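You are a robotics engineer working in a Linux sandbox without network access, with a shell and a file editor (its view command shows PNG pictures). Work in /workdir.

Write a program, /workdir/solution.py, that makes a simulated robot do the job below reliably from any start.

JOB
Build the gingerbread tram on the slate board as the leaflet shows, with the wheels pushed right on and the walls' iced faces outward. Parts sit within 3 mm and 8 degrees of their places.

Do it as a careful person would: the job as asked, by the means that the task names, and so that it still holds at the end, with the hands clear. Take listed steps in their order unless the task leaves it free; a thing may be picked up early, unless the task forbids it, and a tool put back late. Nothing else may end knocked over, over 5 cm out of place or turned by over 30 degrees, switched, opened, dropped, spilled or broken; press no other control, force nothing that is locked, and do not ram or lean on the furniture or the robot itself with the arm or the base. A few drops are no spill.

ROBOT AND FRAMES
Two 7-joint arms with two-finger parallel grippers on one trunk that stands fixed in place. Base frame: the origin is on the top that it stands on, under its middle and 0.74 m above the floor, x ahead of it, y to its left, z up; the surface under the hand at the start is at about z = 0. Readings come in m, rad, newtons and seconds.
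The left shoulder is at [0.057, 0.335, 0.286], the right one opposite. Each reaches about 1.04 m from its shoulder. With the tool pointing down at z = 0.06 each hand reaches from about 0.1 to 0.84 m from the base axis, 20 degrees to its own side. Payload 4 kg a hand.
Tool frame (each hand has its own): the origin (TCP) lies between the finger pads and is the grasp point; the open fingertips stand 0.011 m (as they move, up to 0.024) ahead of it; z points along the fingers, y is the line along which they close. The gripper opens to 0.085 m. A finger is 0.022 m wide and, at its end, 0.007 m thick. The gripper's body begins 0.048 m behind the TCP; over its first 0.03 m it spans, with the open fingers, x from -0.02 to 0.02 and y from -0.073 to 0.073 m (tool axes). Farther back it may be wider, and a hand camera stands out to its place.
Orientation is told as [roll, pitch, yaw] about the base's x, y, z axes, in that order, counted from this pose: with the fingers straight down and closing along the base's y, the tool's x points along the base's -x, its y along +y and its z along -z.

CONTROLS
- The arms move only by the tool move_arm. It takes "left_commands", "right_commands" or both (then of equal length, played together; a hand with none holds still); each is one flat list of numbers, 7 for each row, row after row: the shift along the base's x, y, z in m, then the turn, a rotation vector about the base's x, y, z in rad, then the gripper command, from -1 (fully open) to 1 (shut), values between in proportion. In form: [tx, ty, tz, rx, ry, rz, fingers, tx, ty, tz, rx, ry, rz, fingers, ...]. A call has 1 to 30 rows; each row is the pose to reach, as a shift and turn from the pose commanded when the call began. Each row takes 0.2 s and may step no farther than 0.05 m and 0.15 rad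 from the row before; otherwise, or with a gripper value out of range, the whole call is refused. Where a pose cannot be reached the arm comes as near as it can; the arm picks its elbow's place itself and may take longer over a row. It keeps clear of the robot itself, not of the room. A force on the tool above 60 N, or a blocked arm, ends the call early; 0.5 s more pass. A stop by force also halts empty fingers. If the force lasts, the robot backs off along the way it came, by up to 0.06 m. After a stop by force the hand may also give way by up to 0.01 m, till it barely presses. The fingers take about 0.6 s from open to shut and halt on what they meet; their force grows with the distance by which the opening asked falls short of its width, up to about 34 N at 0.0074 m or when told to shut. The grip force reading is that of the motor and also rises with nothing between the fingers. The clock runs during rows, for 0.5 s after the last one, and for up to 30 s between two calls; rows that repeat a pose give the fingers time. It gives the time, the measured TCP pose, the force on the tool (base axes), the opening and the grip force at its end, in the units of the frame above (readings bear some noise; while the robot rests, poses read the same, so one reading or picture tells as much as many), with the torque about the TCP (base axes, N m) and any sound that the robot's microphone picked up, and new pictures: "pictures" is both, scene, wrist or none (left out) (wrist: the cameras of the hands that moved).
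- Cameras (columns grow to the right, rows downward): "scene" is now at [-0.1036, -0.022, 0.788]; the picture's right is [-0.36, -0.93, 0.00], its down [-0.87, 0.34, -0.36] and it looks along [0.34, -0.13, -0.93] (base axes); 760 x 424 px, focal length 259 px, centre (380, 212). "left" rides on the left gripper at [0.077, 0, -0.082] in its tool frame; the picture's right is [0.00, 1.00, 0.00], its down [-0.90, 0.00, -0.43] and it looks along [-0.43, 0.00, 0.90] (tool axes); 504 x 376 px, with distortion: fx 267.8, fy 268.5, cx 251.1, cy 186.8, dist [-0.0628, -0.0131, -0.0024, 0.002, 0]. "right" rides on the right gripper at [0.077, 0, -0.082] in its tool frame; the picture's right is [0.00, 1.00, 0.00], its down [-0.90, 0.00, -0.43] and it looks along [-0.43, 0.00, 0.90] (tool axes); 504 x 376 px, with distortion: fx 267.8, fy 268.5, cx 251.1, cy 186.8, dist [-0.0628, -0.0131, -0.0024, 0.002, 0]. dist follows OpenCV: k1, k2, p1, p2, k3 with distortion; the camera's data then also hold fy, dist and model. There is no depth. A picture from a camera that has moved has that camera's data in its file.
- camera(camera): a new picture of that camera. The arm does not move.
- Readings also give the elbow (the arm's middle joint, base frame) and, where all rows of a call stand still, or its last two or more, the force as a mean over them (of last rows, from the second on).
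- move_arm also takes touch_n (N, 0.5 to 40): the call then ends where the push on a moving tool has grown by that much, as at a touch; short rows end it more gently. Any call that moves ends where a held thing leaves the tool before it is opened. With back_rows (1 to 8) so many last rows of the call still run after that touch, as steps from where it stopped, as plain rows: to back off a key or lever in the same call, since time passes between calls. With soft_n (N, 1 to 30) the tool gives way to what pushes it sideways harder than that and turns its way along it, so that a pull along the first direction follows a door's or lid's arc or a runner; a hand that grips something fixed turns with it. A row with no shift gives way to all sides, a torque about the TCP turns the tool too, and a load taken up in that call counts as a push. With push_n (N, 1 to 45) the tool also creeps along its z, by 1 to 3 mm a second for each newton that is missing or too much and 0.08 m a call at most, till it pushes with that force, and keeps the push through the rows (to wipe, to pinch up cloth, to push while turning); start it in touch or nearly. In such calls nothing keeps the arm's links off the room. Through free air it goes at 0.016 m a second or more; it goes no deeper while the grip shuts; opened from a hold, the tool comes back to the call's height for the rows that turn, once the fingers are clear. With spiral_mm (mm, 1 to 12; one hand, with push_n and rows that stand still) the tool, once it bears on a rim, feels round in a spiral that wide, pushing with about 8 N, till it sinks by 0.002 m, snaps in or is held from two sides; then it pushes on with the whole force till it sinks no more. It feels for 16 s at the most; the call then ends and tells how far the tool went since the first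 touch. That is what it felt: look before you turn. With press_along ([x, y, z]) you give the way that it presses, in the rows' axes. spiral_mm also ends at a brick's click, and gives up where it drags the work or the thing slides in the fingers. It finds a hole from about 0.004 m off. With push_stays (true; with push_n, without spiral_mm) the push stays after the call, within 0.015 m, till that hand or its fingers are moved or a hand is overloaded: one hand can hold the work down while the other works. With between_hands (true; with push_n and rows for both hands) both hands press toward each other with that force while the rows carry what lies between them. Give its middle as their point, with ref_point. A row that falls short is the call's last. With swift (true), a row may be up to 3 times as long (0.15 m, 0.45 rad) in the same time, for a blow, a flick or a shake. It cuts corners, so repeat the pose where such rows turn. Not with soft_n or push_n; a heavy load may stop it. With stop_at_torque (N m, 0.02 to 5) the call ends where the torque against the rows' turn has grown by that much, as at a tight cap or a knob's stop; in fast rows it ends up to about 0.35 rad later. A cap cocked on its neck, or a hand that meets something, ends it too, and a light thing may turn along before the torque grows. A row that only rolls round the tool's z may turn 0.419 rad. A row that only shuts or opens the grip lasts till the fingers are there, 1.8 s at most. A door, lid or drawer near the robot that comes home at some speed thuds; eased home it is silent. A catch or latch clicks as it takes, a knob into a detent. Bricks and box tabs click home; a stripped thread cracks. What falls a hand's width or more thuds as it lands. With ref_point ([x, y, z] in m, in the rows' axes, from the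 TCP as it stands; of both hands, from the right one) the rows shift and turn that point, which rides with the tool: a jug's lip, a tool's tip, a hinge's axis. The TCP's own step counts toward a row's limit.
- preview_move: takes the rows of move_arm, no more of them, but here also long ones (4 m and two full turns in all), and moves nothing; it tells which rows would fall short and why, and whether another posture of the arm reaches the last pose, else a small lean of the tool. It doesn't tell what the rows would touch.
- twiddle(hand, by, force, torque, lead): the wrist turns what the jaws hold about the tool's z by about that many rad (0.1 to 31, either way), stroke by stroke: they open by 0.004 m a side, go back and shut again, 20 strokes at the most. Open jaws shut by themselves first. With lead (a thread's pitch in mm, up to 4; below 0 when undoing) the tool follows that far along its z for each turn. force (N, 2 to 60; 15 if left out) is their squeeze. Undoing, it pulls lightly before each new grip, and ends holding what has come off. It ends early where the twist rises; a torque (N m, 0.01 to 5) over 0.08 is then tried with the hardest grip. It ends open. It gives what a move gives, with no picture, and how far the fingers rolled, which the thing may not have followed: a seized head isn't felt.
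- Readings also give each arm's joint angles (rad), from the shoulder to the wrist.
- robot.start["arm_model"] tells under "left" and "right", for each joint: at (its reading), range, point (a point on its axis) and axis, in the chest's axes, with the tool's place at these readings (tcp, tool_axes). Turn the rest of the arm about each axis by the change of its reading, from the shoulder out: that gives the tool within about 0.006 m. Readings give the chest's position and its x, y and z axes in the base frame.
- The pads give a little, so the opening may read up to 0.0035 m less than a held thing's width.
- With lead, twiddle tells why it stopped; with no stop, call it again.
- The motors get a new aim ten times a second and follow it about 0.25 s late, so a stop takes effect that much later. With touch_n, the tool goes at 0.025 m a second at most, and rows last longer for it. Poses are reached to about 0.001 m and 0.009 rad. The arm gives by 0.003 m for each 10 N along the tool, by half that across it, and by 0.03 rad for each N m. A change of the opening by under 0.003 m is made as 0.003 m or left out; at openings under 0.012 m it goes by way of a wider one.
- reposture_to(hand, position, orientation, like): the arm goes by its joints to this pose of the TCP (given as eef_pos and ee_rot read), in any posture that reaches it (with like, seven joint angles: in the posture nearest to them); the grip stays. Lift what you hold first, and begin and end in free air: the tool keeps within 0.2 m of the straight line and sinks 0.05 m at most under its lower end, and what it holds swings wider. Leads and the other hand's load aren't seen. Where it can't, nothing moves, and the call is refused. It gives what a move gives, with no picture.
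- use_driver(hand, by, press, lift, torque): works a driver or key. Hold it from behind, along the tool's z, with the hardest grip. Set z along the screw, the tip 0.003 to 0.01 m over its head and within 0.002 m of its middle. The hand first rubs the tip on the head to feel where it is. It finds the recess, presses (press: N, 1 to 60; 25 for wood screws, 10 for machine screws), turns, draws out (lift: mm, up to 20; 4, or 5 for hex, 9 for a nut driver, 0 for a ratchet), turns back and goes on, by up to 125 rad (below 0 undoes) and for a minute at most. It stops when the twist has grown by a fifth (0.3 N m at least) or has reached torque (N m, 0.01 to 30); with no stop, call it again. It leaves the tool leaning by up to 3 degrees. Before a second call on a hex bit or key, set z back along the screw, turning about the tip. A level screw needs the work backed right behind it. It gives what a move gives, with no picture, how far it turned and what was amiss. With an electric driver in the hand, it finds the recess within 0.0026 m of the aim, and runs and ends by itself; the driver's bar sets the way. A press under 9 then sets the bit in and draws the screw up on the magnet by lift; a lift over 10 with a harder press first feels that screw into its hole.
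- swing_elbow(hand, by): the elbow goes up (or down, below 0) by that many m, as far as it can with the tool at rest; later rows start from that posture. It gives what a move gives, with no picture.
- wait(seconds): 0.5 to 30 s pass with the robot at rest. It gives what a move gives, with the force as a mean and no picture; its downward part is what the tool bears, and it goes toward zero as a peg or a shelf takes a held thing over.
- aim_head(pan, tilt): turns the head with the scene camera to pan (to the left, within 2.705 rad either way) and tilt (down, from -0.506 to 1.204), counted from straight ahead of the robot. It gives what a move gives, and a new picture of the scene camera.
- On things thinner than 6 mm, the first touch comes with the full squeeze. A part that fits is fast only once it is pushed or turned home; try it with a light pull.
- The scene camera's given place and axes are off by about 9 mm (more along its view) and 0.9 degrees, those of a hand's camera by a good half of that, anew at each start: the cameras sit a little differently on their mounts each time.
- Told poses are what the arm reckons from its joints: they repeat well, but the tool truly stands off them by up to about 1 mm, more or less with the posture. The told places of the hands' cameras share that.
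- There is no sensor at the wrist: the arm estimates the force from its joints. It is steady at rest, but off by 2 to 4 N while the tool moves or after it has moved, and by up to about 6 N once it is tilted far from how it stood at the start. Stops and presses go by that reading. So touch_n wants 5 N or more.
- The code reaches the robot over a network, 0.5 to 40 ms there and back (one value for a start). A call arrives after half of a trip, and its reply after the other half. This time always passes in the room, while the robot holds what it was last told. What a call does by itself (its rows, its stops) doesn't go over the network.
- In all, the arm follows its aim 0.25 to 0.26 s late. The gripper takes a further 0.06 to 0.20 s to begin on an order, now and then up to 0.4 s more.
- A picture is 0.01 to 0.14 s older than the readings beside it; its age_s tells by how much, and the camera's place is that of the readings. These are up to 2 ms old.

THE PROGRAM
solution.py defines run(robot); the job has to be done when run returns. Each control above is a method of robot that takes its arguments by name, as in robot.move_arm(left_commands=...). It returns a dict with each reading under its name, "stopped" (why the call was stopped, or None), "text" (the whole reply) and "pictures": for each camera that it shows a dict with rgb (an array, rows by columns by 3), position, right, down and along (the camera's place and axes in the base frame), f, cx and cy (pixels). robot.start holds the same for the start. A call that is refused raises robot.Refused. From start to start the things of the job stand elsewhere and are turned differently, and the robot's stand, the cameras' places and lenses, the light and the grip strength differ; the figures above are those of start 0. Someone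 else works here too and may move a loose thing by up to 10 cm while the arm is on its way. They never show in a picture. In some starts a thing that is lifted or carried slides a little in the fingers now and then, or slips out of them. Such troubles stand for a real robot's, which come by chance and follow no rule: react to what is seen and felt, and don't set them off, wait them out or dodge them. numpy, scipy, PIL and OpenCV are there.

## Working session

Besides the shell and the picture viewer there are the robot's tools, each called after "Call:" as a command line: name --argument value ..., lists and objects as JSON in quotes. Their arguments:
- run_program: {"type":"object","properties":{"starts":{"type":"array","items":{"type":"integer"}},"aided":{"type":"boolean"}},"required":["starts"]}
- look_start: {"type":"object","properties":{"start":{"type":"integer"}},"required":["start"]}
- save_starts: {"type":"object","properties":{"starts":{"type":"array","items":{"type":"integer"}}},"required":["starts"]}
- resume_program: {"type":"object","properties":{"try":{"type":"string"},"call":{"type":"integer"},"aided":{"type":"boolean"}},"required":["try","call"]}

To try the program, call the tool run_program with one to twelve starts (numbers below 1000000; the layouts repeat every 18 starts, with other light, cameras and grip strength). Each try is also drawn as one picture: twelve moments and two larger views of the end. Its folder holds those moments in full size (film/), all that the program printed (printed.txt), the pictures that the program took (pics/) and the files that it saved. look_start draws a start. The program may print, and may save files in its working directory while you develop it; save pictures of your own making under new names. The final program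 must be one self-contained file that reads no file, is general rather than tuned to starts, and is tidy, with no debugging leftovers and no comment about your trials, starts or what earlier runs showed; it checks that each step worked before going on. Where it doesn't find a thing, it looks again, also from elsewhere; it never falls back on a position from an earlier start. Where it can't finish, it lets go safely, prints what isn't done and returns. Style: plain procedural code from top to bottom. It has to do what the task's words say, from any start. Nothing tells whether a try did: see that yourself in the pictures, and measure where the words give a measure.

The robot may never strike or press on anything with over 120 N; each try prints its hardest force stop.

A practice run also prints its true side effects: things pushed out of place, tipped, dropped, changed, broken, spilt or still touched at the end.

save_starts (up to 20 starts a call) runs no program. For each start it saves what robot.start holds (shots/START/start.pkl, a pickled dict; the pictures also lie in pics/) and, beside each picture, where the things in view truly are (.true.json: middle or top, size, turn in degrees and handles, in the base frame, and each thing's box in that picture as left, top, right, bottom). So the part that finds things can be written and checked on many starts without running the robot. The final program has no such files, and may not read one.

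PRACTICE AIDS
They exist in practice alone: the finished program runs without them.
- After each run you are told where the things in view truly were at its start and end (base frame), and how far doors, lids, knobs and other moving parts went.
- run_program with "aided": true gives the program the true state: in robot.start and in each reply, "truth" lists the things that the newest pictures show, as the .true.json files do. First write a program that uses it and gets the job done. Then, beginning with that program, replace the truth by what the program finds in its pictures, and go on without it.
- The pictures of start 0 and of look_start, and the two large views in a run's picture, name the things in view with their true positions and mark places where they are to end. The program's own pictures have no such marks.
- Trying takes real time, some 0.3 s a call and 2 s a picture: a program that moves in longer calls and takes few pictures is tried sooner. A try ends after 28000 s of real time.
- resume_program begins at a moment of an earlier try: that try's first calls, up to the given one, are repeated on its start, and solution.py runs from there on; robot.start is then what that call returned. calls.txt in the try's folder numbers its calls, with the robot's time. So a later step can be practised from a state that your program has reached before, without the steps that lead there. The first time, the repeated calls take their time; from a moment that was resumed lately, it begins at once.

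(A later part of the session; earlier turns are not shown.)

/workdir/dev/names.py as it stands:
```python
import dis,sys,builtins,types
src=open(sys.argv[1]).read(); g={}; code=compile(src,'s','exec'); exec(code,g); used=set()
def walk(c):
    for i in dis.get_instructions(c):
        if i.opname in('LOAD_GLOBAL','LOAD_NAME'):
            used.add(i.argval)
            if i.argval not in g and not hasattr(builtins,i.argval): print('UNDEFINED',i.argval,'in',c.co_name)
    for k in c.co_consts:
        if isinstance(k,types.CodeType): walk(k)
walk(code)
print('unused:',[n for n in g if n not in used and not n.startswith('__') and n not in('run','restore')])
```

```bash
cd /workdir && wc -l src/*.py dev/*.py && cat dev/build.sh
```

```text
   279 src/a_geom.py
   103 src/b_parts.py
   222 src/c_see.py
   194 src/d_move.py
   322 src/e_world.py
   550 src/f_build.py
    13 dev/aided_survey.py
    39 dev/base.py
     7 dev/crop.py
    92 dev/dims.py
    73 dev/dv.py
    12 dev/dv2.py
    15 dev/fz.py
    39 dev/hooks.py
    16 dev/mont.py
    11 dev/names.py
    22 dev/off.py
    50 dev/parts_param.py
    25 dev/x1.py
    17 dev/x2.py
    35 dev/x3.py
    15 dev/x4.py
    19 dev/x5.py
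    28 dev/x6.py
    33 dev/x7.py
  2231 total
#!/bin/bash
# dev/build.sh [extra files] : concatenates src + dev hooks into solution.py
cd /workdir; cat src/[a-z]_*.py dev/hooks.py "$@" > solution.py; python dev/names.py solution.py && wc -l solution.py
```

```bash
cd /workdir && cat src/a_geom.py src/b_parts.py
```

```text
import heapq
import itertools

import cv2
import numpy as np
from scipy.optimize import least_squares
from scipy.spatial.transform import Rotation

MM = 0.001


# ---------------------------------------------------------------- frames

def frame(x=0.0, y=0.0, z=0.0, yaw=0.0, pitch=0.0, roll=0.0):
    pose = np.eye(4)
    pose[:3, :3] = Rotation.from_euler('xyz', [roll, pitch, yaw]).as_matrix()
    pose[:3, 3] = x, y, z
    return pose


def nudge(six):
    """The frame of a shift (three numbers) and a rotation vector (three more)."""
    pose = np.eye(4)
    pose[:3, :3] = cv2.Rodrigues(np.array(six[3:], float))[0]
    pose[:3, 3] = six[:3]
    return pose


def as_six(pose):
    return np.r_[pose[:3, 3], Rotation.from_matrix(pose[:3, :3]).as_rotvec()]


def inv(pose):
    return np.linalg.inv(pose)


def place(pose, points):
    return np.asarray(points) @ pose[:3, :3].T + pose[:3, 3]


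def yaw_of(pose):
    return np.arctan2(pose[1, 0], pose[0, 0])


def wrap(angle, period=2 * np.pi):
    return (angle + period / 2) % period - period / 2


def norm(vectors):
    return np.linalg.norm(vectors, axis=-1)


# ---------------------------------------------------------------- solid models

COLOURS = {
    'table': (180, 180, 180), 'ginger': (162, 97, 52), 'wood': (183, 145, 97), 'red': (185, 50, 45),
    'chocolate': (80, 52, 38), 'icing': (225, 223, 216), 'slate': (64, 66, 70), 'yellow': (235, 175, 48),
    'blue': (118, 138, 168), 'hollow': (60, 48, 40), 'red hollow': (58, 8, 7), 'finger': (60, 60, 60)}
PAINTS = list(COLOURS)
PALETTE = np.array(list(COLOURS.values()), float)
PLANE_AXES = {'x': [1, 2, 0], 'y': [0, 2, 1], 'z': [0, 1, 2]}


def rectangle(length, width, u=0.0, v=0.0, radius=0.0):
    if not radius:
        return [(u + a * length / 2, v + b * width / 2) for a, b in ((1, 1), (-1, 1), (-1, -1), (1, -1))]
    return [(cu + radius * np.cos(t), cv + radius * np.sin(t))
            for k, (cu, cv) in enumerate(rectangle(length - 2 * radius, width - 2 * radius, u, v))
            for t in np.linspace(k, k + 1, 5) * np.pi / 2]


def circle(diameter, u=0.0, v=0.0, sides=24):
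    turns = np.arange(sides) * 2 * np.pi / sides
    return np.c_[u + diameter / 2 * np.cos(turns), v + diameter / 2 * np.sin(turns)]


def mirrored(half):
    return list(half) + [(-u, v) for u, v in reversed(half)]


def prism(paint, outline, axis, low, high, blunt=0.0):
    """An outline (mm) in the plane of the two other axes, drawn out along one axis; blunt is the edges' radius."""
    start = np.array(outline, float) * MM
    if np.sum(start[:, 0] * np.roll(start[:, 1], -1) - start[:, 1] * np.roll(start[:, 0], -1)) < 0:
        start = start[::-1]
    side = np.roll(start, -1, 0) - start
    low, high = sorted((low * MM, high * MM))
    return {'paint': PAINTS.index(paint), 'axes': PLANE_AXES[axis], 'start': start, 'side': side, 'blunt': blunt * MM,
            'out': np.c_[side[:, 1], -side[:, 0]] / norm(side)[:, None],
            'low': np.r_[start.min(0), low], 'high': np.r_[start.max(0), high]}


def model(*prisms, spacing=1.3 * MM):
    """A solid, with points along its edges: place, direction and the normals of the two faces that meet there."""
    edges, blunt = [], []
    for p in prisms:
        low, high = p['low'][2], p['high'][2]
        back = np.argsort(p['axes'])
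        for k, (start, side, out) in enumerate(zip(p['start'], p['side'], p['out'])):
            lines = [([*start, low], [*side, 0], [0, 0, -1]), ([*start, high], [*side, 0], [0, 0, 1]),
                     ([*start, low], [0, 0, high - low], [*p['out'][k - 1], 0])]
            for begin, span, second in lines[:3 if high - low > 2 * MM else 2]:
                count = max(1, int(norm(span) / spacing))
                edges += [np.array([np.add(begin, np.multiply(span, (i + 0.5) / count)), span / norm(span),
                                    [*out, 0], second])[:, back] for i in range(count)]
                blunt += [p['blunt']] * count
    edges = np.array(edges)
    return {'prisms': prisms, 'edges': edges, 'blunt': np.array(blunt),
            'low': edges[:, 0].min(0), 'high': edges[:, 0].max(0)}


def seen_points(solid, chosen, eye):
    """Where the chosen edge points appear to be from the eye, as the edges are rounded."""
    point, along, first, second = solid['edges'][chosen].transpose(1, 0, 2)
    rim = np.sum(first * (eye - point), 1) * np.sum(second * (eye - point), 1) < 0
    outward = np.where(rim[:, None], np.cross(along, eye - point), first + second)
    outward *= (np.sign(np.sum(outward * (first + second), 1)) / norm(outward))[:, None]
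    corner = (first + second) / (1 + np.sum(first * second, 1, keepdims=True))
    return point + solid['blunt'][chosen, None] * (outward - corner)


def crosses_box(eye, rays, low, high):
    a, b = (low - eye) / rays, (high - eye) / rays
    return np.maximum(np.minimum(a, b).max(1), 0) <= np.maximum(a, b).min(1) + 1e-6


def hit_prism(p, eye, rays):
    """Depth and face normal where rays meet a prism, all in the prism's own axes."""
    depth, normal = np.full(len(rays), np.inf), np.zeros((len(rays), 3))
    front = np.sum((eye[:2] - p['start']) * p['out'], 1) > 0
    if front.any():
        start, side, out = p['start'][front], p['side'][front], p['out'][front]
        t = np.sum((start - eye[:2]) * out, 1) / np.minimum(rays[:, :2] @ out.T, -1e-9)
        along = (np.sum((eye[:2] - start) * side, 1) + t * (rays[:, :2] @ side.T)) / np.sum(side ** 2, 1)
        height = eye[2] + t * rays[:, 2:]
        t[(along < 0) | (along > 1) | (height < p['low'][2]) | (height > p['high'][2])] = np.inf
        depth, normal[:, :2] = t.min(1), out[t.argmin(1)]
    cap = np.clip(eye[2], p['low'][2], p['high'][2])
    t = (cap - eye[2]) / rays[:, 2]
    u, v = (eye[k] + t[:, None] * rays[:, k:k + 1] - p['start'][:, k] for k in (0, 1))
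    crossed = ((v < 0) != (v < p['side'][:, 1])) & ((v * p['side'][:, 0] > u * p['side'][:, 1]) == (p['side'][:, 1] > 0))
    inside = (crossed.sum(1) % 2 == 1) & (t > 0)
    depth[inside], normal[inside] = t[inside], (0, 0, np.sign(eye[2] - cap))
    return depth, normal


def cast(bodies, eye, rays):
    """Depth, paint and shade of what rays meet first among the bodies, each a (model, pose)."""
    depth, paint, shade = np.full(len(rays), np.inf), np.zeros(len(rays), int), np.ones(len(rays))
    for solid, pose in bodies:
        own_eye, own_rays = place(inv(pose), eye), rays @ pose[:3, :3] + 1e-12
        near = np.flatnonzero(crosses_box(own_eye, own_rays, solid['low'], solid['high']))
        for p in solid['prisms'] if len(near) else ():
            axes = p['axes']
            some = near[crosses_box(own_eye[axes], own_rays[near][:, axes], p['low'], p['high'])]
            if len(some):
                t, normal = hit_prism(p, own_eye[axes], own_rays[some][:, axes])
                first = t < depth[some]
                some = some[first]
                depth[some], paint[some] = t[first], p['paint']
                shade[some] = 0.65 + 0.35 * (normal[first] @ pose[2, axes]).clip(0, 1)
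    return depth, paint, shade


# ---------------------------------------------------------------- pictures

def project(view, points, camera=None):
    local = place(inv(view['camera'] if camera is None else camera), points)
    x, y = (local[..., k] / np.maximum(local[..., 2], 0.005) for k in (0, 1))
    k1, k2, p1, p2 = view['dist'][:4]
    r2 = np.minimum(x * x + y * y, 2.0)
    radial = 1 + k1 * r2 + k2 * r2 * r2
    x, y = x * radial + 2 * p1 * x * y + p2 * (r2 + 2 * x * x), y * radial + p1 * (r2 + 2 * y * y) + 2 * p2 * x * y
    lens = view['lens']
    return np.stack([x * lens[0, 0] + lens[0, 2], y * lens[1, 1] + lens[1, 2]], -1)


def rays_through(view, pixels):
    flat = cv2.undistortPoints(np.array(pixels, float).reshape(-1, 1, 2), view['lens'], view['dist'])[:, 0]
    return np.c_[flat, np.ones(len(flat))] @ view['camera'][:3, :3].T


def within(view, pixels, margin=0):
    rows, columns = view['rgb'].shape[:2]
    return np.all((pixels >= margin) & (pixels <= (columns - 1 - margin, rows - 1 - margin)), -1)


def sample(image, pixels):
    pixels = pixels.astype(np.float32)
    return cv2.remap(image, pixels[..., 0], pixels[..., 1], cv2.INTER_CUBIC, borderMode=cv2.BORDER_REPLICATE)


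def tones(rgb):
    """Brightness and two hue figures, scaled so that one is a usual stray within a paint."""
    r, g, b = np.moveaxis(np.log(np.maximum(rgb, 0) + 14), -1, 0)
    return np.stack([(r + g + b) / 3 / 0.45, (r - g) / 0.13, (g - b) / 0.2], -1)


def white_balanced(rgb):
    """The picture scaled so that the bright, nearly grey table top has its nominal colour."""
    rgb = rgb.astype(np.float32)
    some = rgb[::4, ::4].reshape(-1, 3) + 1
    grey = some[(some.max(1) < 1.45 * some.min(1)) & (some[:, 1] < 1.07 * some[:, 0])]
    grey = grey[grey.sum(1) >= 0.6 * np.percentile(grey.sum(1), 95)] if len(grey) else some
    unclipped = grey[grey.max(1) < 250]
    hue = np.median((unclipped / unclipped.mean(1, keepdims=True)) if len(unclipped) else np.ones((1, 3)), 0)
    return (rgb * PALETTE[0] / (hue * np.median(grey))).astype(np.float32)


def match_edges(view, solid, pose, others, reach):
    """Finds the solid's visible edges in the picture, within reach (px) of where the pose puts them."""
    eye = view['camera'][:3, 3]
    edges = solid['edges']
    sight = place(inv(pose), eye) - edges[:, 0]
    facing = np.einsum('nkj,nj->nk', edges[:, 2:], sight) > 0
    rim = facing[:, 0] != facing[:, 1]
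    crease = facing.all(1) & (np.abs((edges[:, 2] - edges[:, 3]) @ pose[2, :3]) > 0.7)
    points = place(pose, edges[:, 0])
    pixels = project(view, points)
    step = project(view, points + MM * edges[:, 1] @ pose[:3, :3].T) - pixels
    density = np.minimum(norm(step) * 1.3 / 2.5, 1) * (rim | crease) * within(view, pixels, 4)
    keep = np.flatnonzero(np.diff(np.floor(np.cumsum(np.r_[0, density]))) > 0)
    found = {'chosen': keep[:0], 'points': np.zeros((0, 3)), 'normal': np.zeros((0, 2)), 'offset': np.zeros(0),
             'weight': np.zeros(0), 'expected': 0}
    if not len(keep):
        return found
    points, pixels = points[keep], pixels[keep]
    normal = step[keep, ::-1] * (1, -1) / norm(step[keep])[:, None]
    beside = [rays_through(view, pixels + k * normal) for k in (-2.4, -0.6, 0.6, 2.4)]
    depth, paint, shade = (a.reshape(5, -1) for a in cast([(solid, pose), *others], eye, np.vstack([points - eye, *beside])))
    colour = PALETTE[paint] * shade[..., None]
    usable = (((1 - depth[0]) * norm(points - eye) < 0.6 * MM) & (paint[1:] < PAINTS.index('finger')).all(0)
              & (paint[1] == paint[2]) & (paint[3] == paint[4]) & (norm(colour[3] - colour[2]) > 35)
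              & (crease[keep] | (paint[2] != paint[3])))
    if not usable.any():
        return found
    same_paint = (paint[2] == paint[3])[usable]
    keep, normal, before, after = keep[usable], normal[usable], colour[2, usable], colour[3, usable]
    points = seen_points(solid, keep, place(inv(pose), eye))
    pixels = project(view, place(pose, points))

    shifts = np.arange(-reach - 2.5, reach + 2.6, 0.5)
    line = pixels[:, None] + shifts[:, None] * normal[:, None]
    profile = sum(sample(view['rgb'], line + k * normal[:, None, ::-1] * (1, -1)) for k in (-1, 0, 1)) / 3
    change = (profile[:, 3:-1] - profile[:, 1:-3] + profile[:, 4:] - profile[:, :-4]) / 3
    slope = np.einsum('nsc,nc->ns', change, (after - before) / norm(after - before)[:, None])
    seen = tones(profile)
    unlike = [np.sum((seen[:, part] - tones(side)[:, None]) ** 2, -1)
              for part, side in ((slice(1, -9), before), (slice(9, -1), after))]
    middle, left, right = slope[:, 3:-3], slope[:, 2:-4], slope[:, 4:-2]
    peak = (middle >= left) & (middle > right) & (middle > 4)
    score = peak * np.sqrt(np.abs(middle)) * np.exp(-0.5 * (shifts[5:-5] / (reach + 1)) ** 2)
    likeness = 1 / (1 + unlike[0] / 5) / (1 + unlike[1] / 5)
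    best = np.arange(len(score)), (score * likeness).argmax(1)
    good = peak[best] & (likeness[best] > 0.06)
    exact = shifts[5:-5][best[1]] + 0.25 * (left - right)[best] / np.minimum((left + right - 2 * middle)[best], -1e-6)
    weight = np.minimum(middle[best] / 18, 1) * np.minimum(likeness[best] / 0.25, 1) * np.where(same_paint, 0.5, 1)
    return {'chosen': keep[good], 'points': points[good], 'normal': normal[good], 'weight': weight[good],
            'offset': (np.sum(pixels * normal, 1) + exact)[good], 'expected': len(keep)}


def misfit(view, found, pose, camera=None):
    """How far (px) the pose puts each matched edge point off its edge in the picture."""
    return np.sum(project(view, place(pose, found['points']), camera) * found['normal'], 1) - found['offset']


def solve(errors, weight, start, spread, tolerance):
    """Robust least squares on errors(x) in px, with x drawn toward zero by its spread. Gives x and its covariance."""
    x = start.copy()
    for _ in range(2):
        now = errors(x)
        slopes = np.array([(errors(x + 1e-6 * e) - now) / 1e-6 for e in np.eye(len(x))]).T * spread
        step = np.zeros(len(x))
        for k in range(8):
            trust = (weight / 0.6 / (1 + ((now + slopes @ step) / (tolerance * (1 + 2 * 0.6 ** k))) ** 2)) ** 2
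            normal = slopes.T @ (slopes * trust[:, None]) + np.eye(len(x))
            step = -np.linalg.solve(normal, slopes.T @ (trust * now) + x / spread)
        x = x + step * spread
    return x, np.linalg.inv(normal) * np.outer(spread, spread)


# ---------------------------------------------------------------- the kit (mm)

def band(width, low, high, u=0.0):
    return rectangle(width, high - low, u, (low + high) / 2)


def at(x=0.0, y=0.0, z=0.0, yaw=0.0, pitch=0.0, roll=0.0):
    """A frame given in mm and degrees."""
    return frame(x * MM, y * MM, z * MM, *np.radians([yaw, pitch, roll]))


BOTH = (1, -1)
BOARD = model(
    prism('slate', rectangle(230.2, 130.1), 'z', 0, 14.7, 3),
    prism('ginger', rectangle(110, 28.2), 'z', 13, 46, 0.8),
    *[prism('icing', rectangle(216.6, 3.4, 0, s * 20), 'z', 14.7, 15) for s in BOTH],
    *[prism('icing', circle(6, s * 32, 31.4), 'y', -28.7, 28.7, 0.6) for s in BOTH],
    *[prism('icing', circle(6, s * 32), 'z', 46, 58.5, 0.6) for s in BOTH])
WHEEL = model(
    prism('chocolate', circle(28), 'y', -5.3, 5.3, 1),
    *[prism('icing', circle(21), 'y', s * 5.3, s * 5.6) for s in BOTH],
    *[prism('chocolate', circle(16.3), 'y', s * 5.3, s * 5.62) for s in BOTH])
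FLOOR = model(
    prism('ginger', rectangle(176, 54, radius=8), 'z', 0, 10),
    prism('red', rectangle(40, 24, radius=3), 'z', 10, 24, 3),
    *[prism('hollow', circle(6.5, s * 32), 'z', z, z + 0.02) for s in BOTH for z in (-0.02, 10)],
    *[prism('hollow', rectangle(6.4, 24.5, s * 70), 'z', z, z + 0.02) for s in BOTH for z in (-0.02, 10)])
END_WALL = model(
    prism('ginger', mirrored([(12, -14), (12, 0), (37, 0), (37, 60), (26.5, 60), (26.5, 29.5), (19.5, 29.5),
                              (19.5, 60), (12, 60), (12, 76)]), 'y', -3, 3, 0.3),
    prism('icing', band(35.3, 29.6, 57.3), 'y', 3, 3.05),
    prism('blue', band(28.2, 33.2, 53.6), 'y', 3, 3.07),
    prism('yellow', band(35.3, 2.5, 29.6), 'y', 3, 3.05))
SIDE_WALL = model(
    prism('ginger', mirrored([(66.5, 0), (66.5, 30.5), (73.5, 30.5), (73.5, 0), (84, 0), (84, 60)]), 'y', -3, 3, 0.3),
    prism('icing', band(129, 29.5, 57.3), 'y', 3, 3.05),
    *[prism('blue', band(16, 33.4, 53.4, k * 20.65), 'y', 3, 3.07) for k in np.arange(6) - 2.5],
    prism('yellow', band(129, 2.5, 29.5), 'y', 3, 3.05))
ROOF = model(
    prism('ginger', rectangle(176, 56, radius=8), 'z', 0, 6),
    prism('icing', rectangle(96.3, 30.3, radius=8), 'z', 6, 20),
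    prism('hollow', rectangle(16.5, 6.5), 'z', 20, 20.02),
    *[prism('icing', rectangle(116, 7, 0, s * 21.5), 'z', 6, 6.3) for s in BOTH],
    *[prism('hollow', rectangle(7.2, 25, s * 70), 'z', z, z + 0.02) for s in BOTH for z in (-0.02, 6)])
FIGURE_TWO = [(-8.6, 11), (-8.1, 13), (-6.5, 14.2), (-4.7, 14.6), (-2.6, 14.1), (-1.2, 12.8), (-0.8, 11.1), (-1.4, 9.2),
              (-5.4, 5.1), (-0.7, 5.1), (-0.7, 3.2), (-8.8, 3.2), (-7.9, 5.8), (-3.4, 10), (-3.2, 11.8), (-4.7, 12.7),
              (-6, 12.1), (-6.3, 10.8)]
ROUTE_NUMBER = [('icing', FIGURE_TWO, 7.55), ('icing', circle(7.2, 4.2, 11.2, 14), 7.55), ('icing', circle(7.7, 4.2, 6.35, 14), 7.55),
                ('red', circle(2.85, 4.2, 11.4, 8), 7.57), ('red', circle(3.35, 4.2, 6.3, 8), 7.57)]
SIGN = model(
    prism('red', rectangle(34, 15, radius=2.3), 'z', 0, 18, 0.2),
    prism('red hollow', rectangle(24.6, 6.6), 'z', -0.02, 0),
    *[prism(paint, np.multiply(outline, (-s, 1)), 'y', s * 7.5, s * top) for s in BOTH for paint, outline, top in ROUTE_NUMBER])
PANTOGRAPH = model(
    prism('chocolate', mirrored([(8, -13), (8, 0), (10.5, 0), (25, 19), (9, 38)]), 'y', -2.9, 2.9),
    *[prism('icing', [(14.8, 19), (0, 31.4), (-14.8, 19), (0, 6.6)], 'y', s * 2.9, s * 3.1) for s in BOTH])
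LEAFLET = model(prism('table', [(0, 0), (153, 265), (193, 0)], 'y', -210, 210), spacing=0.05)
LEAFLET_PRINT = model(
    prism('slate', band(121, 11, 79, -101), 'x', -0.2, 0),
    prism('icing', band(48, 32, 59, -101), 'x', -0.4, 0),
    *[prism('ginger', band(21, 30, 61, s * 35 - 101), 'x', -0.3, 0) for s in BOTH],
    prism('slate', [(147, 39), (81, 13), (55, 36), (120, 62)], 'x', -0.2, 0),
    prism('slate', [(195, 221), (132, 194), (106, 216), (169, 241)], 'x', -0.2, 0))


def holder(length, width, height, slot=0.0, places=()):
    return model(prism('wood', rectangle(length, width), 'z', 0, height),
                 *[prism('hollow', rectangle(slot, 6.6, x, y), 'z', height, height + 0.02) for x, y in places])


# Things that stand on the table, each with the parts that it holds at first.
STANDING = {
    'board': (BOARD, {}), 'floor': (FLOOR, {}), 'roof': (ROOF, {}),
    'side wall holder': (holder(190, 84, 20, 169, [(0, 26), (0, -26)]),
                         {'side wall 1': (SIDE_WALL, at(0, 26, 6)), 'side wall 2': (SIDE_WALL, at(0, -26, 6))}),
    'end wall holder': (holder(200, 44, 22, 24.6, [(60, 0), (-60, 0)]),
                        {'end wall 1': (END_WALL, at(60, 0, 22)), 'end wall 2': (END_WALL, at(-60, 0, 22))}),
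    'wheel holder': (holder(130, 84, 12), {f'wheel {k + 1}': (WHEEL, at(x, y, 19.5))
                                           for k, (x, y) in enumerate(rectangle(70, 50))}),
    'pantograph holder': (holder(56, 44, 20, 16.6, [(0, 0)]), {'pantograph': (PANTOGRAPH, at(0, 0, 20))}),
    'sign 1': (SIGN, {}), 'sign 2': (SIGN, {}), 'leaflet': (LEAFLET, {'print': (LEAFLET_PRINT, at(pitch=30))})}

# The head's post and the two arms' feet, with the room that the robot leaves around them.
ROBOT_POSTS = model(prism('finger', circle(90), 'z', 0, 700),
                    *[prism('finger', circle(140, 60, s * 330), 'z', 0, 700) for s in BOTH], spacing=1)
WRIST = model(prism('finger', circle(104), 'z', -320, -70), prism('finger', rectangle(70, 56, 72), 'z', -118, -60), spacing=1)
DOWN = np.diag([-1.0, 1.0, -1.0, 1.0])


def fingertip_lead(width):
    """How far the fingertips stand ahead of the TCP at this opening."""
    return 0.024 - 0.013 * (min(max(width, 0), 0.085) / 0.085) ** 2.3


def gripper(width):
    """The fingers and their links in the tool frame, for what they hide from the hand's camera."""
    gap, tip = width / 2 / MM, fingertip_lead(width) / MM
    pad = [(gap - 0.6, tip + 0.8), (gap + 7.2, tip + 0.8), (gap + 14.5, tip - 8), (gap + 15, tip - 39), (gap - 0.6, tip - 39)]
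    links = [(gap - 0.6, tip - 36), (gap + 18, tip - 30), (gap + 36, tip - 37), (78, -70), (0, -70), (0, -50)]
    return model(*[prism('finger', [(s * y, z) for y, z in outline], 'x', -half, half)
                   for s in BOTH for outline, half in ((pad, 11.8), (links, 16))], spacing=1)
```

```bash
cd /workdir && cat src/c_see.py
```

```text
# ---------------------------------------------------------------- finding things in a picture

INDEPENDENT_POINTS = 100
TABLE = ((-0.1, -0.65), (0.75, 0.65))
# How bright a paint may appear, the sheen on it, and how unusual that is for a thing and for the table.
SHADES = ((1.1, 0, 0, 0), (0.8, 0, 0, 0), (0.58, 0, 0, 0.7), (0.42, 0, 0.7, 2.5), (0.3, 0, 1.5, 5), (0.2, 0, 3, 8),
          (0.5, 18, 0.5, 2), (0.75, 28, 0.7, 0), (0.9, 50, 1.5, 0))


def make_view(picture, mount):
    u, _, v = np.linalg.svd(np.c_[picture['right'], picture['down'], picture['along']])
    told = np.eye(4)
    told[:3, :3], told[:3, 3] = u @ v, picture['position']
    lens = np.array([[picture['f'], 0, picture['cx']], [0, picture.get('fy', picture['f']), picture['cy']], [0, 0, 1]])
    return {'rgb': white_balanced(picture['rgb']), 'told': told, 'camera': told @ mount, 'lens': lens,
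            'dist': np.array(picture.get('dist', np.zeros(5)), float), 'hidden': []}


def paint_shares(view):
    """For each pixel, how likely it shows each paint."""
    if 'shares' not in view:
        seen = tones(view['rgb'])
        odds = np.stack([np.exp(-0.35 * np.sum((seen - tone) ** 2, -1)) + 1e-9
                         for tone in tones(PALETTE[:PAINTS.index('hollow')] * 0.85).astype(np.float32)], -1)
        odds[..., 0] += odds[..., PAINTS.index('icing')]
        odds[..., PAINTS.index('icing')] = 0
        view['shares'] = odds / (odds.sum(-1, keepdims=True) + 0.003)
    return view['shares']


def level_grid(centre, half, step):
    ticks = np.arange(-half, half + 1) * step
    return np.stack([*np.meshgrid(centre[0] + ticks, centre[1] + ticks), np.full((len(ticks),) * 2, centre[2])], -1)


def moved(bodies, pose):
    return [(solid, pose @ own) for solid, own in bodies]


def corners(bodies):
    return np.vstack([place(pose, np.stack(np.meshgrid(*zip(solid['low'], solid['high'])), -1).reshape(-1, 3))
                      for solid, pose in bodies])


def search(view, bodies, centre, radius, yaws):
    """Slides and turns a coloured drawing of the bodies over the table around centre. Gives (score, pose) by rank."""
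    bodies = [(solid, own) for solid, own in bodies if any(p['paint'] for p in solid['prisms'])]
    eye, box = view['camera'][:3, 3], corners(bodies)
    height = np.ptp(box[:, 2])
    middle = np.array([centre[0], centre[1], box[:, 2].max() - height / 2])
    size = norm(box[:, :2]).max() + height / 2 * min(norm(middle[:2] - eye[:2]) / (eye[2] - middle[2]), 2)
    step = max(size / 26, 1.5 * MM)
    half, slack = int(size / step) + 4, int(radius / step) + 1
    window = level_grid(middle, half + slack, step)
    pixels = project(view, window)
    known_depth, known_paint, _ = (a.reshape(window.shape[:2]) for a in cast(view['hidden'], eye, window.reshape(-1, 3) - eye))
    blind = ~within(view, pixels) | (known_depth < 1) | (known_paint == bodies[0][0]['prisms'][0]['paint'])
    shares = paint_shares(view)[tuple(np.where(blind[..., None], 0, pixels + 0.5).astype(int).T[::-1])].transpose(1, 0, 2)
    shares[blind] = 0.35
    rays = level_grid(middle, half, step).reshape(-1, 3) - eye
    results = []
    for yaw in yaws:
        depth, paint, _ = (a.reshape(2 * half + 1, -1) for a in cast(moved(bodies, frame(*middle[:2], 0, yaw)), eye, rays))
        inside = np.isfinite(depth)
        paint[paint == PAINTS.index('icing')] = 0
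        masks = {k: (inside & (paint == k)).astype(np.float32) for k in set(paint[inside]) if k < PAINTS.index('hollow')}
        main = max(masks, key=lambda k: masks[k].sum() * (k > 0))
        if shares[..., main][~blind].sum() < 0.15 * masks[main].sum():
            return []
        around = cv2.dilate(inside.astype(np.float32), np.ones((7, 7))) - inside
        terms = [(shares[..., k], mask) for k, mask in masks.items()]
        terms.append((np.where(blind, 0.35, 0.5 + 0.5 * shares[..., 0] - 0.5 * shares[..., main]), around))
        score = np.exp(sum(np.log(0.05 + cv2.matchTemplate(np.ascontiguousarray(share, np.float32), mask / mask.sum(), cv2.TM_CCORR))
                           * mask.sum() ** 0.3 for share, mask in terms) / sum(mask.sum() ** 0.3 for _, mask in terms))
        peaks = np.argwhere(score == cv2.dilate(score, np.ones((9, 9))))
        for row, column in sorted(peaks, key=lambda p: -score[tuple(p)])[:3]:
            results.append((score[row, column], frame(*window[row + half, column + half, :2], 0, yaw)))
    return sorted(results, key=lambda result: -result[0])


def search_table(view, bodies, yaws):
    """The same over the whole table; one result for each spot."""
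    results = [result for x in np.arange(0.08, 0.6, 0.16) for y in np.arange(-0.56, 0.6, 0.16)
               for result in search(view, bodies, (x, y), 0.085, yaws)]
    spots = []
    for score, pose in sorted(results, key=lambda result: -result[0]):
        if len(spots) < 3 and all(norm(pose[:2, 3] - known[:2, 3]) > 0.04 for _, known in spots):
            spots.append((score, pose))
    return spots


def with_gains(view, known):
    """The view with, for each pixel, the known bodies' depth and how much better than they each paint accounts for it."""
    seen = tones(cv2.GaussianBlur(view['rgb'], None, 0.6))[..., None, :]
    costs = np.full((*seen.shape[:2], len(PAINTS)), 9, np.float32)
    for shade, sheen, on_things, on_table in SHADES:
        rarity = np.float32([on_table] + [on_things] * (len(PAINTS) - 1))
        costs = np.minimum(costs, np.square(seen - np.float32(tones(PALETTE * shade + sheen))) @ np.float32([3, 1, 1]) + rarity)
    costs[..., PAINTS.index('finger')] = 0
    eye, shape = view['camera'][:3, 3], costs.shape[:2]
    rays = rays_through(view, np.stack(np.meshgrid(*map(np.arange, shape[::-1])), -1))
    depth, paint, _ = cast(known + view['hidden'], eye, rays)
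    ground = eye[:2] + rays[:, :2] * (eye[2] / np.maximum(-rays[:, 2:], 1e-6))
    printed = cast([body for body in known if body[0] is LEAFLET], eye, rays)[0] < depth + 0.01
    paint[np.where(np.isinf(depth), (ground != ground.clip(*TABLE)).any(1), printed)] = PAINTS.index('finger')
    near = cv2.dilate(np.uint8(paint.reshape(shape)[..., None] == np.arange(len(PAINTS))), np.ones((5, 5)))
    return dict(view, depth=depth.reshape(shape), gains=(np.where(near, costs, 9).min(-1, keepdims=True) - costs).clip(-4, 4))


def pixels_of(view, points):
    """The rows and columns at which points appear, and whether the known bodies leave them in sight."""
    pixels = project(view, points)
    inside = within(view, pixels)
    columns, rows = np.moveaxis((pixels * inside[..., None] + 0.5).astype(int), -1, 0)
    return rows, columns, inside & (place(inv(view['camera']), points)[..., 2] < view['depth'][rows, columns])


def strays(views, solid, centre, radius):
    """The likeliest points around centre where the pictures agree on something of the solid's colours that isn't known."""
    size, step = norm(solid['high'] - solid['low']), radius / 80
    paints = [p['paint'] for p in solid['prisms'] if p['paint'] < PAINTS.index('hollow')]
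    grids = np.float32([level_grid((*centre[:2], z), 80, step) for z in np.arange(0.003, 0.17, 0.006)])
    signs, sights = [], 0
    for view in views:
        rows, columns, in_sight = pixels_of(view, grids)
        signs.append(np.clip(view['gains'][..., paints].max(-1) - 1, 0, 3)[rows, columns] / 3 * in_sight)
        sights += in_sight
    agreement = (np.sum(signs, 0) - np.max(signs, 0)) / np.maximum(sights - 1, 1)
    agreement = np.array([cv2.GaussianBlur(level, None, size / 6 / step) for level in agreement])
    agreement /= 1 + (norm(grids[..., :2] - centre[:2]) / radius) ** 2
    points = []
    while len(points) < 2 and agreement.max() > 0.02:
        points.append(grids[np.unravel_index(agreement.argmax(), agreement.shape)])
        NOTE('stray', points[-1] / MM, float(agreement.max()))
        agreement[norm(grids[..., :2] - points[-1][:2]) < size] = 0
    return points


def skin(solid):
    """Points spread over the solid as seen from its six sides, each with its paint and its area as an outward vector."""
    size, pieces = solid['high'] - solid['low'], []
    for axis, side in itertools.product(range(3), BOTH):
        counts = np.where(np.arange(3) == axis, 1, np.ceil(size / (size @ np.roll(size, 1) / 170) ** 0.5))
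        cells = np.stack(np.meshgrid(*[(np.arange(count) + 0.5) / count for count in counts]), -1).reshape(-1, 3)
        outward = side * np.eye(3)[axis]
        rays = solid['low'] + cells * size - 50 * outward
        depth, paint, _ = cast([(solid, np.eye(4))], 50 * outward, rays)
        pieces += [(50 * outward + d * ray, p, outward * np.prod(size / counts) / size[axis])
                   for d, ray, p in zip(depth, rays, paint) if np.isfinite(d)]
    return [np.array(column) for column in zip(*pieces)]


def gain(views, surface, turns, shifts):
    """For each of many poses of a solid with this skin, how much better the pictures are accounted for with it there."""
    points, paints, areas = surface
    points, areas = points @ turns.transpose(0, 2, 1) + shifts[:, None], areas @ turns.transpose(0, 2, 1)
    total = np.sum((points[..., 2] < -2 * MM) * norm(areas), 1) * -len(views)
    for view in views:
        rows, columns, in_sight = pixels_of(view, points)
        sight = view['camera'][:3, 3] - points
        total += np.sum(view['gains'][rows, columns, paints] * in_sight * np.maximum(np.sum(areas * sight, -1), 0) / norm(sight), 1)
    return total


def tumble(views, solid, point):
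    """Tries the solid in many attitudes around the point and improves each by chance steps. Gives the best poses."""
    chance, surface = np.random.default_rng(0), skin(solid)
    size, middle = norm(solid['high'] - solid['low']), (solid['low'] + solid['high']) / 2
    surface[0] -= middle
    flat = Rotation.from_euler('zxz', np.c_[chance.integers(4, size=(600, 2)) * np.pi / 2, chance.uniform(0, 2 * np.pi, 600)])
    turns = np.r_[flat.as_matrix(), Rotation.from_quat(chance.normal(size=(600, 4))).as_matrix()]
    shifts = point + chance.normal(size=(len(turns), 3)) * size / 10
    scores = gain(views, surface, turns, shifts)
    for keep, reach in ((600, 1), (300, 0.7), (100, 0.45), (40, 0.25), (20, 0.12)):
        turns, shifts, scores = (values[np.argsort(-scores)[:keep]] for values in (turns, shifts, scores))
        for _ in range(int(180 / keep ** 0.5)):
            step = chance.normal(size=(keep, 6)) * (chance.random((keep, 6)) < 0.5) * reach
            trial = Rotation.from_rotvec(step[:, 3:] * 0.4).as_matrix() @ turns, shifts + step[:, :3] * size / 10
            better = (new := gain(views, surface, *trial)) > scores
            turns[better], shifts[better], scores[better] = trial[0][better], trial[1][better], new[better]
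    return [nudge([*shifts[k], *Rotation.from_matrix(turns[k]).as_rotvec()]) @ frame(*-middle) for k in np.argsort(-scores)]


def refine(views, bodies, guess, spread, others=(), reaches=(6, 3, 2)):
    """Fits the pose of a rigid group of bodies to the edges in the views.

    spread says how far the pose may be from the guess: three shifts and three turns, in its own axes.
    Gives the pose, the share of the expected edge points that agree with it, and their number."""
    x, spread = np.zeros(6), np.array(spread, float)
    for reach in reaches:
        posed = moved(bodies, guess @ nudge(x))
        matches = [(view, own, match_edges(view, *posed[k], [*posed[:k], *posed[k + 1:], *others, *view['hidden']], reach))
                   for view in views for k, (_, own) in enumerate(bodies)]

        def errors(six):
            pose = guess @ nudge(six)
            return np.concatenate([misfit(view, found, pose @ own) for view, own, found in matches])

        weight = np.concatenate([found['weight'] for _, _, found in matches])
        weight = weight / max(len(weight) / INDEPENDENT_POINTS, 1) ** 0.5
        x, covariance = solve(errors, weight, x, spread, max(reach / 3, 0.6))
    agreeing = int(np.sum(np.abs(errors(x)) < 1.0))
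    expected = sum(found['expected'] for _, _, found in matches)
    return {'pose': guess @ nudge(x), 'share': agreeing / max(expected, 1), 'count': agreeing,
            'doubt': np.sqrt(np.diag(covariance))}


def favour(views, bodies, instead, others):
    """The share of the telling pixels whose colour speaks for the bodies rather than for what may be there instead."""
    votes = []
    for view in views:
        outline = project(view, corners(bodies))
        pixels = np.stack(np.meshgrid(*np.linspace(outline.min(0), outline.max(0), 50).T), -1).reshape(-1, 2)
        pixels = pixels[within(view, pixels)]
        if len(pixels):
            rays, seen = rays_through(view, pixels), tones(sample(view['rgb'], pixels[None])[0])
            drawings = [cast([*some, *others, *view['hidden']], view['camera'][:3, 3], rays) for some in (bodies, instead)]
            first, second = (tones(PALETTE[paint] * shade[:, None]) for _, paint, shade in drawings)
            votes += list((norm(seen - first) < norm(seen - second))[norm(first - second) > 1.5])
    return np.mean(votes) if len(votes) > 20 else 0.5
```

```bash
cd /workdir && cat src/d_move.py
```

```text
# ---------------------------------------------------------------- the arms

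HANDS = ('left', 'right')
SIDE = {'left': 1, 'right': -1}
UP = np.array([0.0, 0.0, 1.0])
TRAVEL_HEIGHT = 0.27
FULLY_OPEN = 0.085
NOW = {}
AIM = {}
OPENING = {hand: FULLY_OPEN for hand in HANDS}
MOUNT = {camera: np.eye(4) for camera in (*HANDS, 'scene')}


class Trouble(Exception):
    """A step has not worked."""


class Refusal(Trouble):
    """The robot has refused a call, and nothing has moved."""


def call(control, **arguments):
    try:
        NOW.update(getattr(NOW['robot'], control)(**arguments))
    except NOW['robot'].Refused as refusal:
        raise Refusal(str(refusal))
    return NOW.get('stopped')


def other(hand):
    return HANDS[hand == 'left']


def tool(hand):
    roll, pitch, yaw = NOW[hand + '_ee_rot']
    return frame(*NOW[hand + '_eef_pos'], yaw, pitch, roll) @ DOWN


def shifted(pose, shift):
    return frame(*shift) @ pose


def way_between(start, goal):
    """Shift and rotation vector from one pose to another, in the base's axes."""
    return np.r_[goal[:3, 3] - start[:3, 3], Rotation.from_matrix(goal[:3, :3] @ start[:3, :3].T).as_rotvec()]


def arm_at(hand, joints):
    """The places of the joints and the pose of the tool at these joint angles."""
    arm = NOW['arm_model'][hand]
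    pose, points = frame(*NOW['chest position']), []
    for angle, rest, point, axis in zip(joints, arm['at'], arm['point'], arm['axis']):
        turn = nudge([0, 0, 0, *np.multiply(axis, angle - rest)])
        turn[:3, 3] = point - turn[:3, :3] @ point
        points.append(place(pose, point))
        pose = pose @ turn
    end = frame(*arm['tcp'])
    end[:3, :3] = np.transpose(arm['tool_axes'])
    return np.array(points), pose @ end


def posture(hand, goal):
    """Joint angles for a tool pose, elbow up and away from the joints' ends, and how awkward they are (over 1: no use)."""
    arm = NOW['arm_model'][hand]
    limits = np.transpose(arm['range']) + np.outer(BOTH, [0.2, 0.1, 0.2, 0.07, 0.2, 0.1, 0.25])
    x, y = goal[:2, 3] - 0.3 * goal[:2, 2] - arm['point'][0][:2]
    bearing = SIDE[hand] * np.arctan2(y, x)
    seed = [-bearing, 0.6, 0, 1.6, 0, 0.9, wrap(np.pi + bearing - SIDE[hand] * yaw_of(goal @ DOWN))]

    def faults(joints):
        return np.r_[way_between(arm_at(hand, joints)[1], goal) * ([400] * 3 + [150] * 3), 0.4 * joints[[2, 4]]]

    best = least_squares(faults, np.clip(seed, limits[0] + 0.01, limits[1] - 0.01), bounds=limits, max_nfev=25, ftol=1e-3)
    points = arm_at(hand, best.x)[0]
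    links = np.vstack([np.linspace(points[3], points[5], 12), np.linspace(points[5], goal[:3, 3] - 0.08 * goal[:3, 2], 8)])
    return best.x, norm(best.fun) + max(0, 0.13 - norm(links[:, :2] + np.outer(links[:, 2], [0.08, 0])).min()) * 40


def rows_through(hand, goals, step):
    """Rows from the commanded pose straight through the goals, with one more to come to rest."""
    ways = [np.zeros(6)]
    for goal in goals:
        way = way_between(AIM[hand], goal)
        count = max(norm((way - ways[-1])[:3]) / step, norm((way - ways[-1])[3:]) / 0.13)
        ways += list(np.linspace(ways[-1], way, int(min(count, 28 // len(goals) - 1)) + 2)[1:])
    fingers = 1 - 2 * OPENING[hand] / FULLY_OPEN
    return {hand + '_commands': [float(value) for way in ways[1:] + ways[-1:] for value in (*way, fingers)]}


def move(hand, *goals, step=0.04, **options):
    """Moves the tool and keeps track of the commanded pose. Gives the reason for a stop, if any."""
    start, line = AIM[hand], (goals[-1] - AIM[hand])[:3, 3]
    stopped = call('move_arm', **rows_through(hand, goals, step), **options)
    AIM[hand] = goals[-1]
    if stopped and 'touch_n' in options:
        AIM[hand] = shifted(goals[-1], line * ((tool(hand) - start)[:3, 3] @ line / (line @ line) - 1))
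    if 'push_n' in options or norm((tool(hand) - AIM[hand])[:3, 3]) > (3 * MM if stopped else 15 * MM):
        AIM[hand] = tool(hand)
    return stopped


def go(hand, *goals, **options):
    """A move through free air that has to arrive."""
    for _ in range(2):
        stopped = move(hand, *goals, **options)
        left = way_between(tool(hand), goals[-1])
        if stopped:
            raise Trouble(stopped)
        if norm(left[:3]) < 2 * MM and norm(left[3:]) < 0.025:
            return
        NOTE('short', left / MM)
        AIM[hand], goals = tool(hand), goals[-1:]
    raise Trouble('a pose was not reached')


def set_fingers(hand, opening):
    OPENING[hand] = np.clip(opening, 0, FULLY_OPEN)
    move(hand, AIM[hand])
    return NOW[hand + '_grip_width']


def holding(hand):
    """Whether something keeps the fingers wider than they were asked to be."""
    return NOW[hand + '_grip_width'] > OPENING[hand] + 1 * MM


def raised(pose, height):
    return shifted(pose, UP * max(height - pose[2, 3], 0))


def above(pose, height):
    return shifted(pose, UP * height)


def behind(pose, distance, aside=0.0):
    """The tool pose drawn back along the fingers, and moved along the line on which they close."""
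    return pose @ frame(y=aside, z=-distance)


def tilt(pose):
    return np.arccos(np.clip(-pose[2, 2], -1, 1))


def reposture(hand, goal):
    """Goes by the joints over to above the goal. False if the arm finds no way."""
    high = raised(goal, TRAVEL_HEIGHT)
    yaw = yaw_of(high @ DOWN)
    lean = frame(yaw=-yaw) @ high @ DOWN
    try:
        stopped = call('reposture_to', hand=hand, position=high[:3, 3].tolist(), like=posture(hand, goal)[0].tolist(),
                       orientation=[*np.arctan2(-lean[[1, 2], [2, 0]], lean[[1, 0], [1, 0]]).tolist(), float(yaw)])
    except Refusal:
        return False
    AIM[hand] = tool(hand) if stopped else high
    if stopped:
        raise Trouble(stopped)
    return True


def preview(hand, *goals):
    call('preview_move', **rows_through(hand, goals, 0.1))
    if 'fall short' in NOW['text']:
        NOTE('preview', NOW['text'][:200])
        raise Refusal(f'the {hand} arm cannot get there')


def swing(hand, goal):
    """Goes up and over to above the goal; if need be, by way of a pose in front of the shoulder."""
    if tool(hand)[2, 3] < TRAVEL_HEIGHT - 0.02 and move(hand, raised(AIM[hand], TRAVEL_HEIGHT)):
        raise Trouble(NOW['stopped'])
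    if not reposture(hand, goal):
        NOTE('detour')
        reposture(hand, frame(0.4, SIDE[hand] * 0.2, 0.36, -SIDE[hand] * 0.5) @ DOWN)
        if not reposture(hand, goal):
            NOTE('detour by rows')
            preview(hand, raised(goal, TRAVEL_HEIGHT))
            go(hand, raised(goal, TRAVEL_HEIGHT))


def park(hand):
    spot = frame(0.25, SIDE[hand] * 0.6, 0.36, -SIDE[hand] * 1.2) @ DOWN
    if norm(tool(hand)[:3, 3] - spot[:3, 3]) > 0.03:
        swing(hand, spot)


def travel(hand, goal, *later):
    """Takes the hand to the goal, in a posture from which it can go on to the later poses."""
    park(other(hand))
    swing(hand, goal)
    preview(hand, goal, *later)
    if goal[2, 3] < TRAVEL_HEIGHT:
        go(hand, goal)
```

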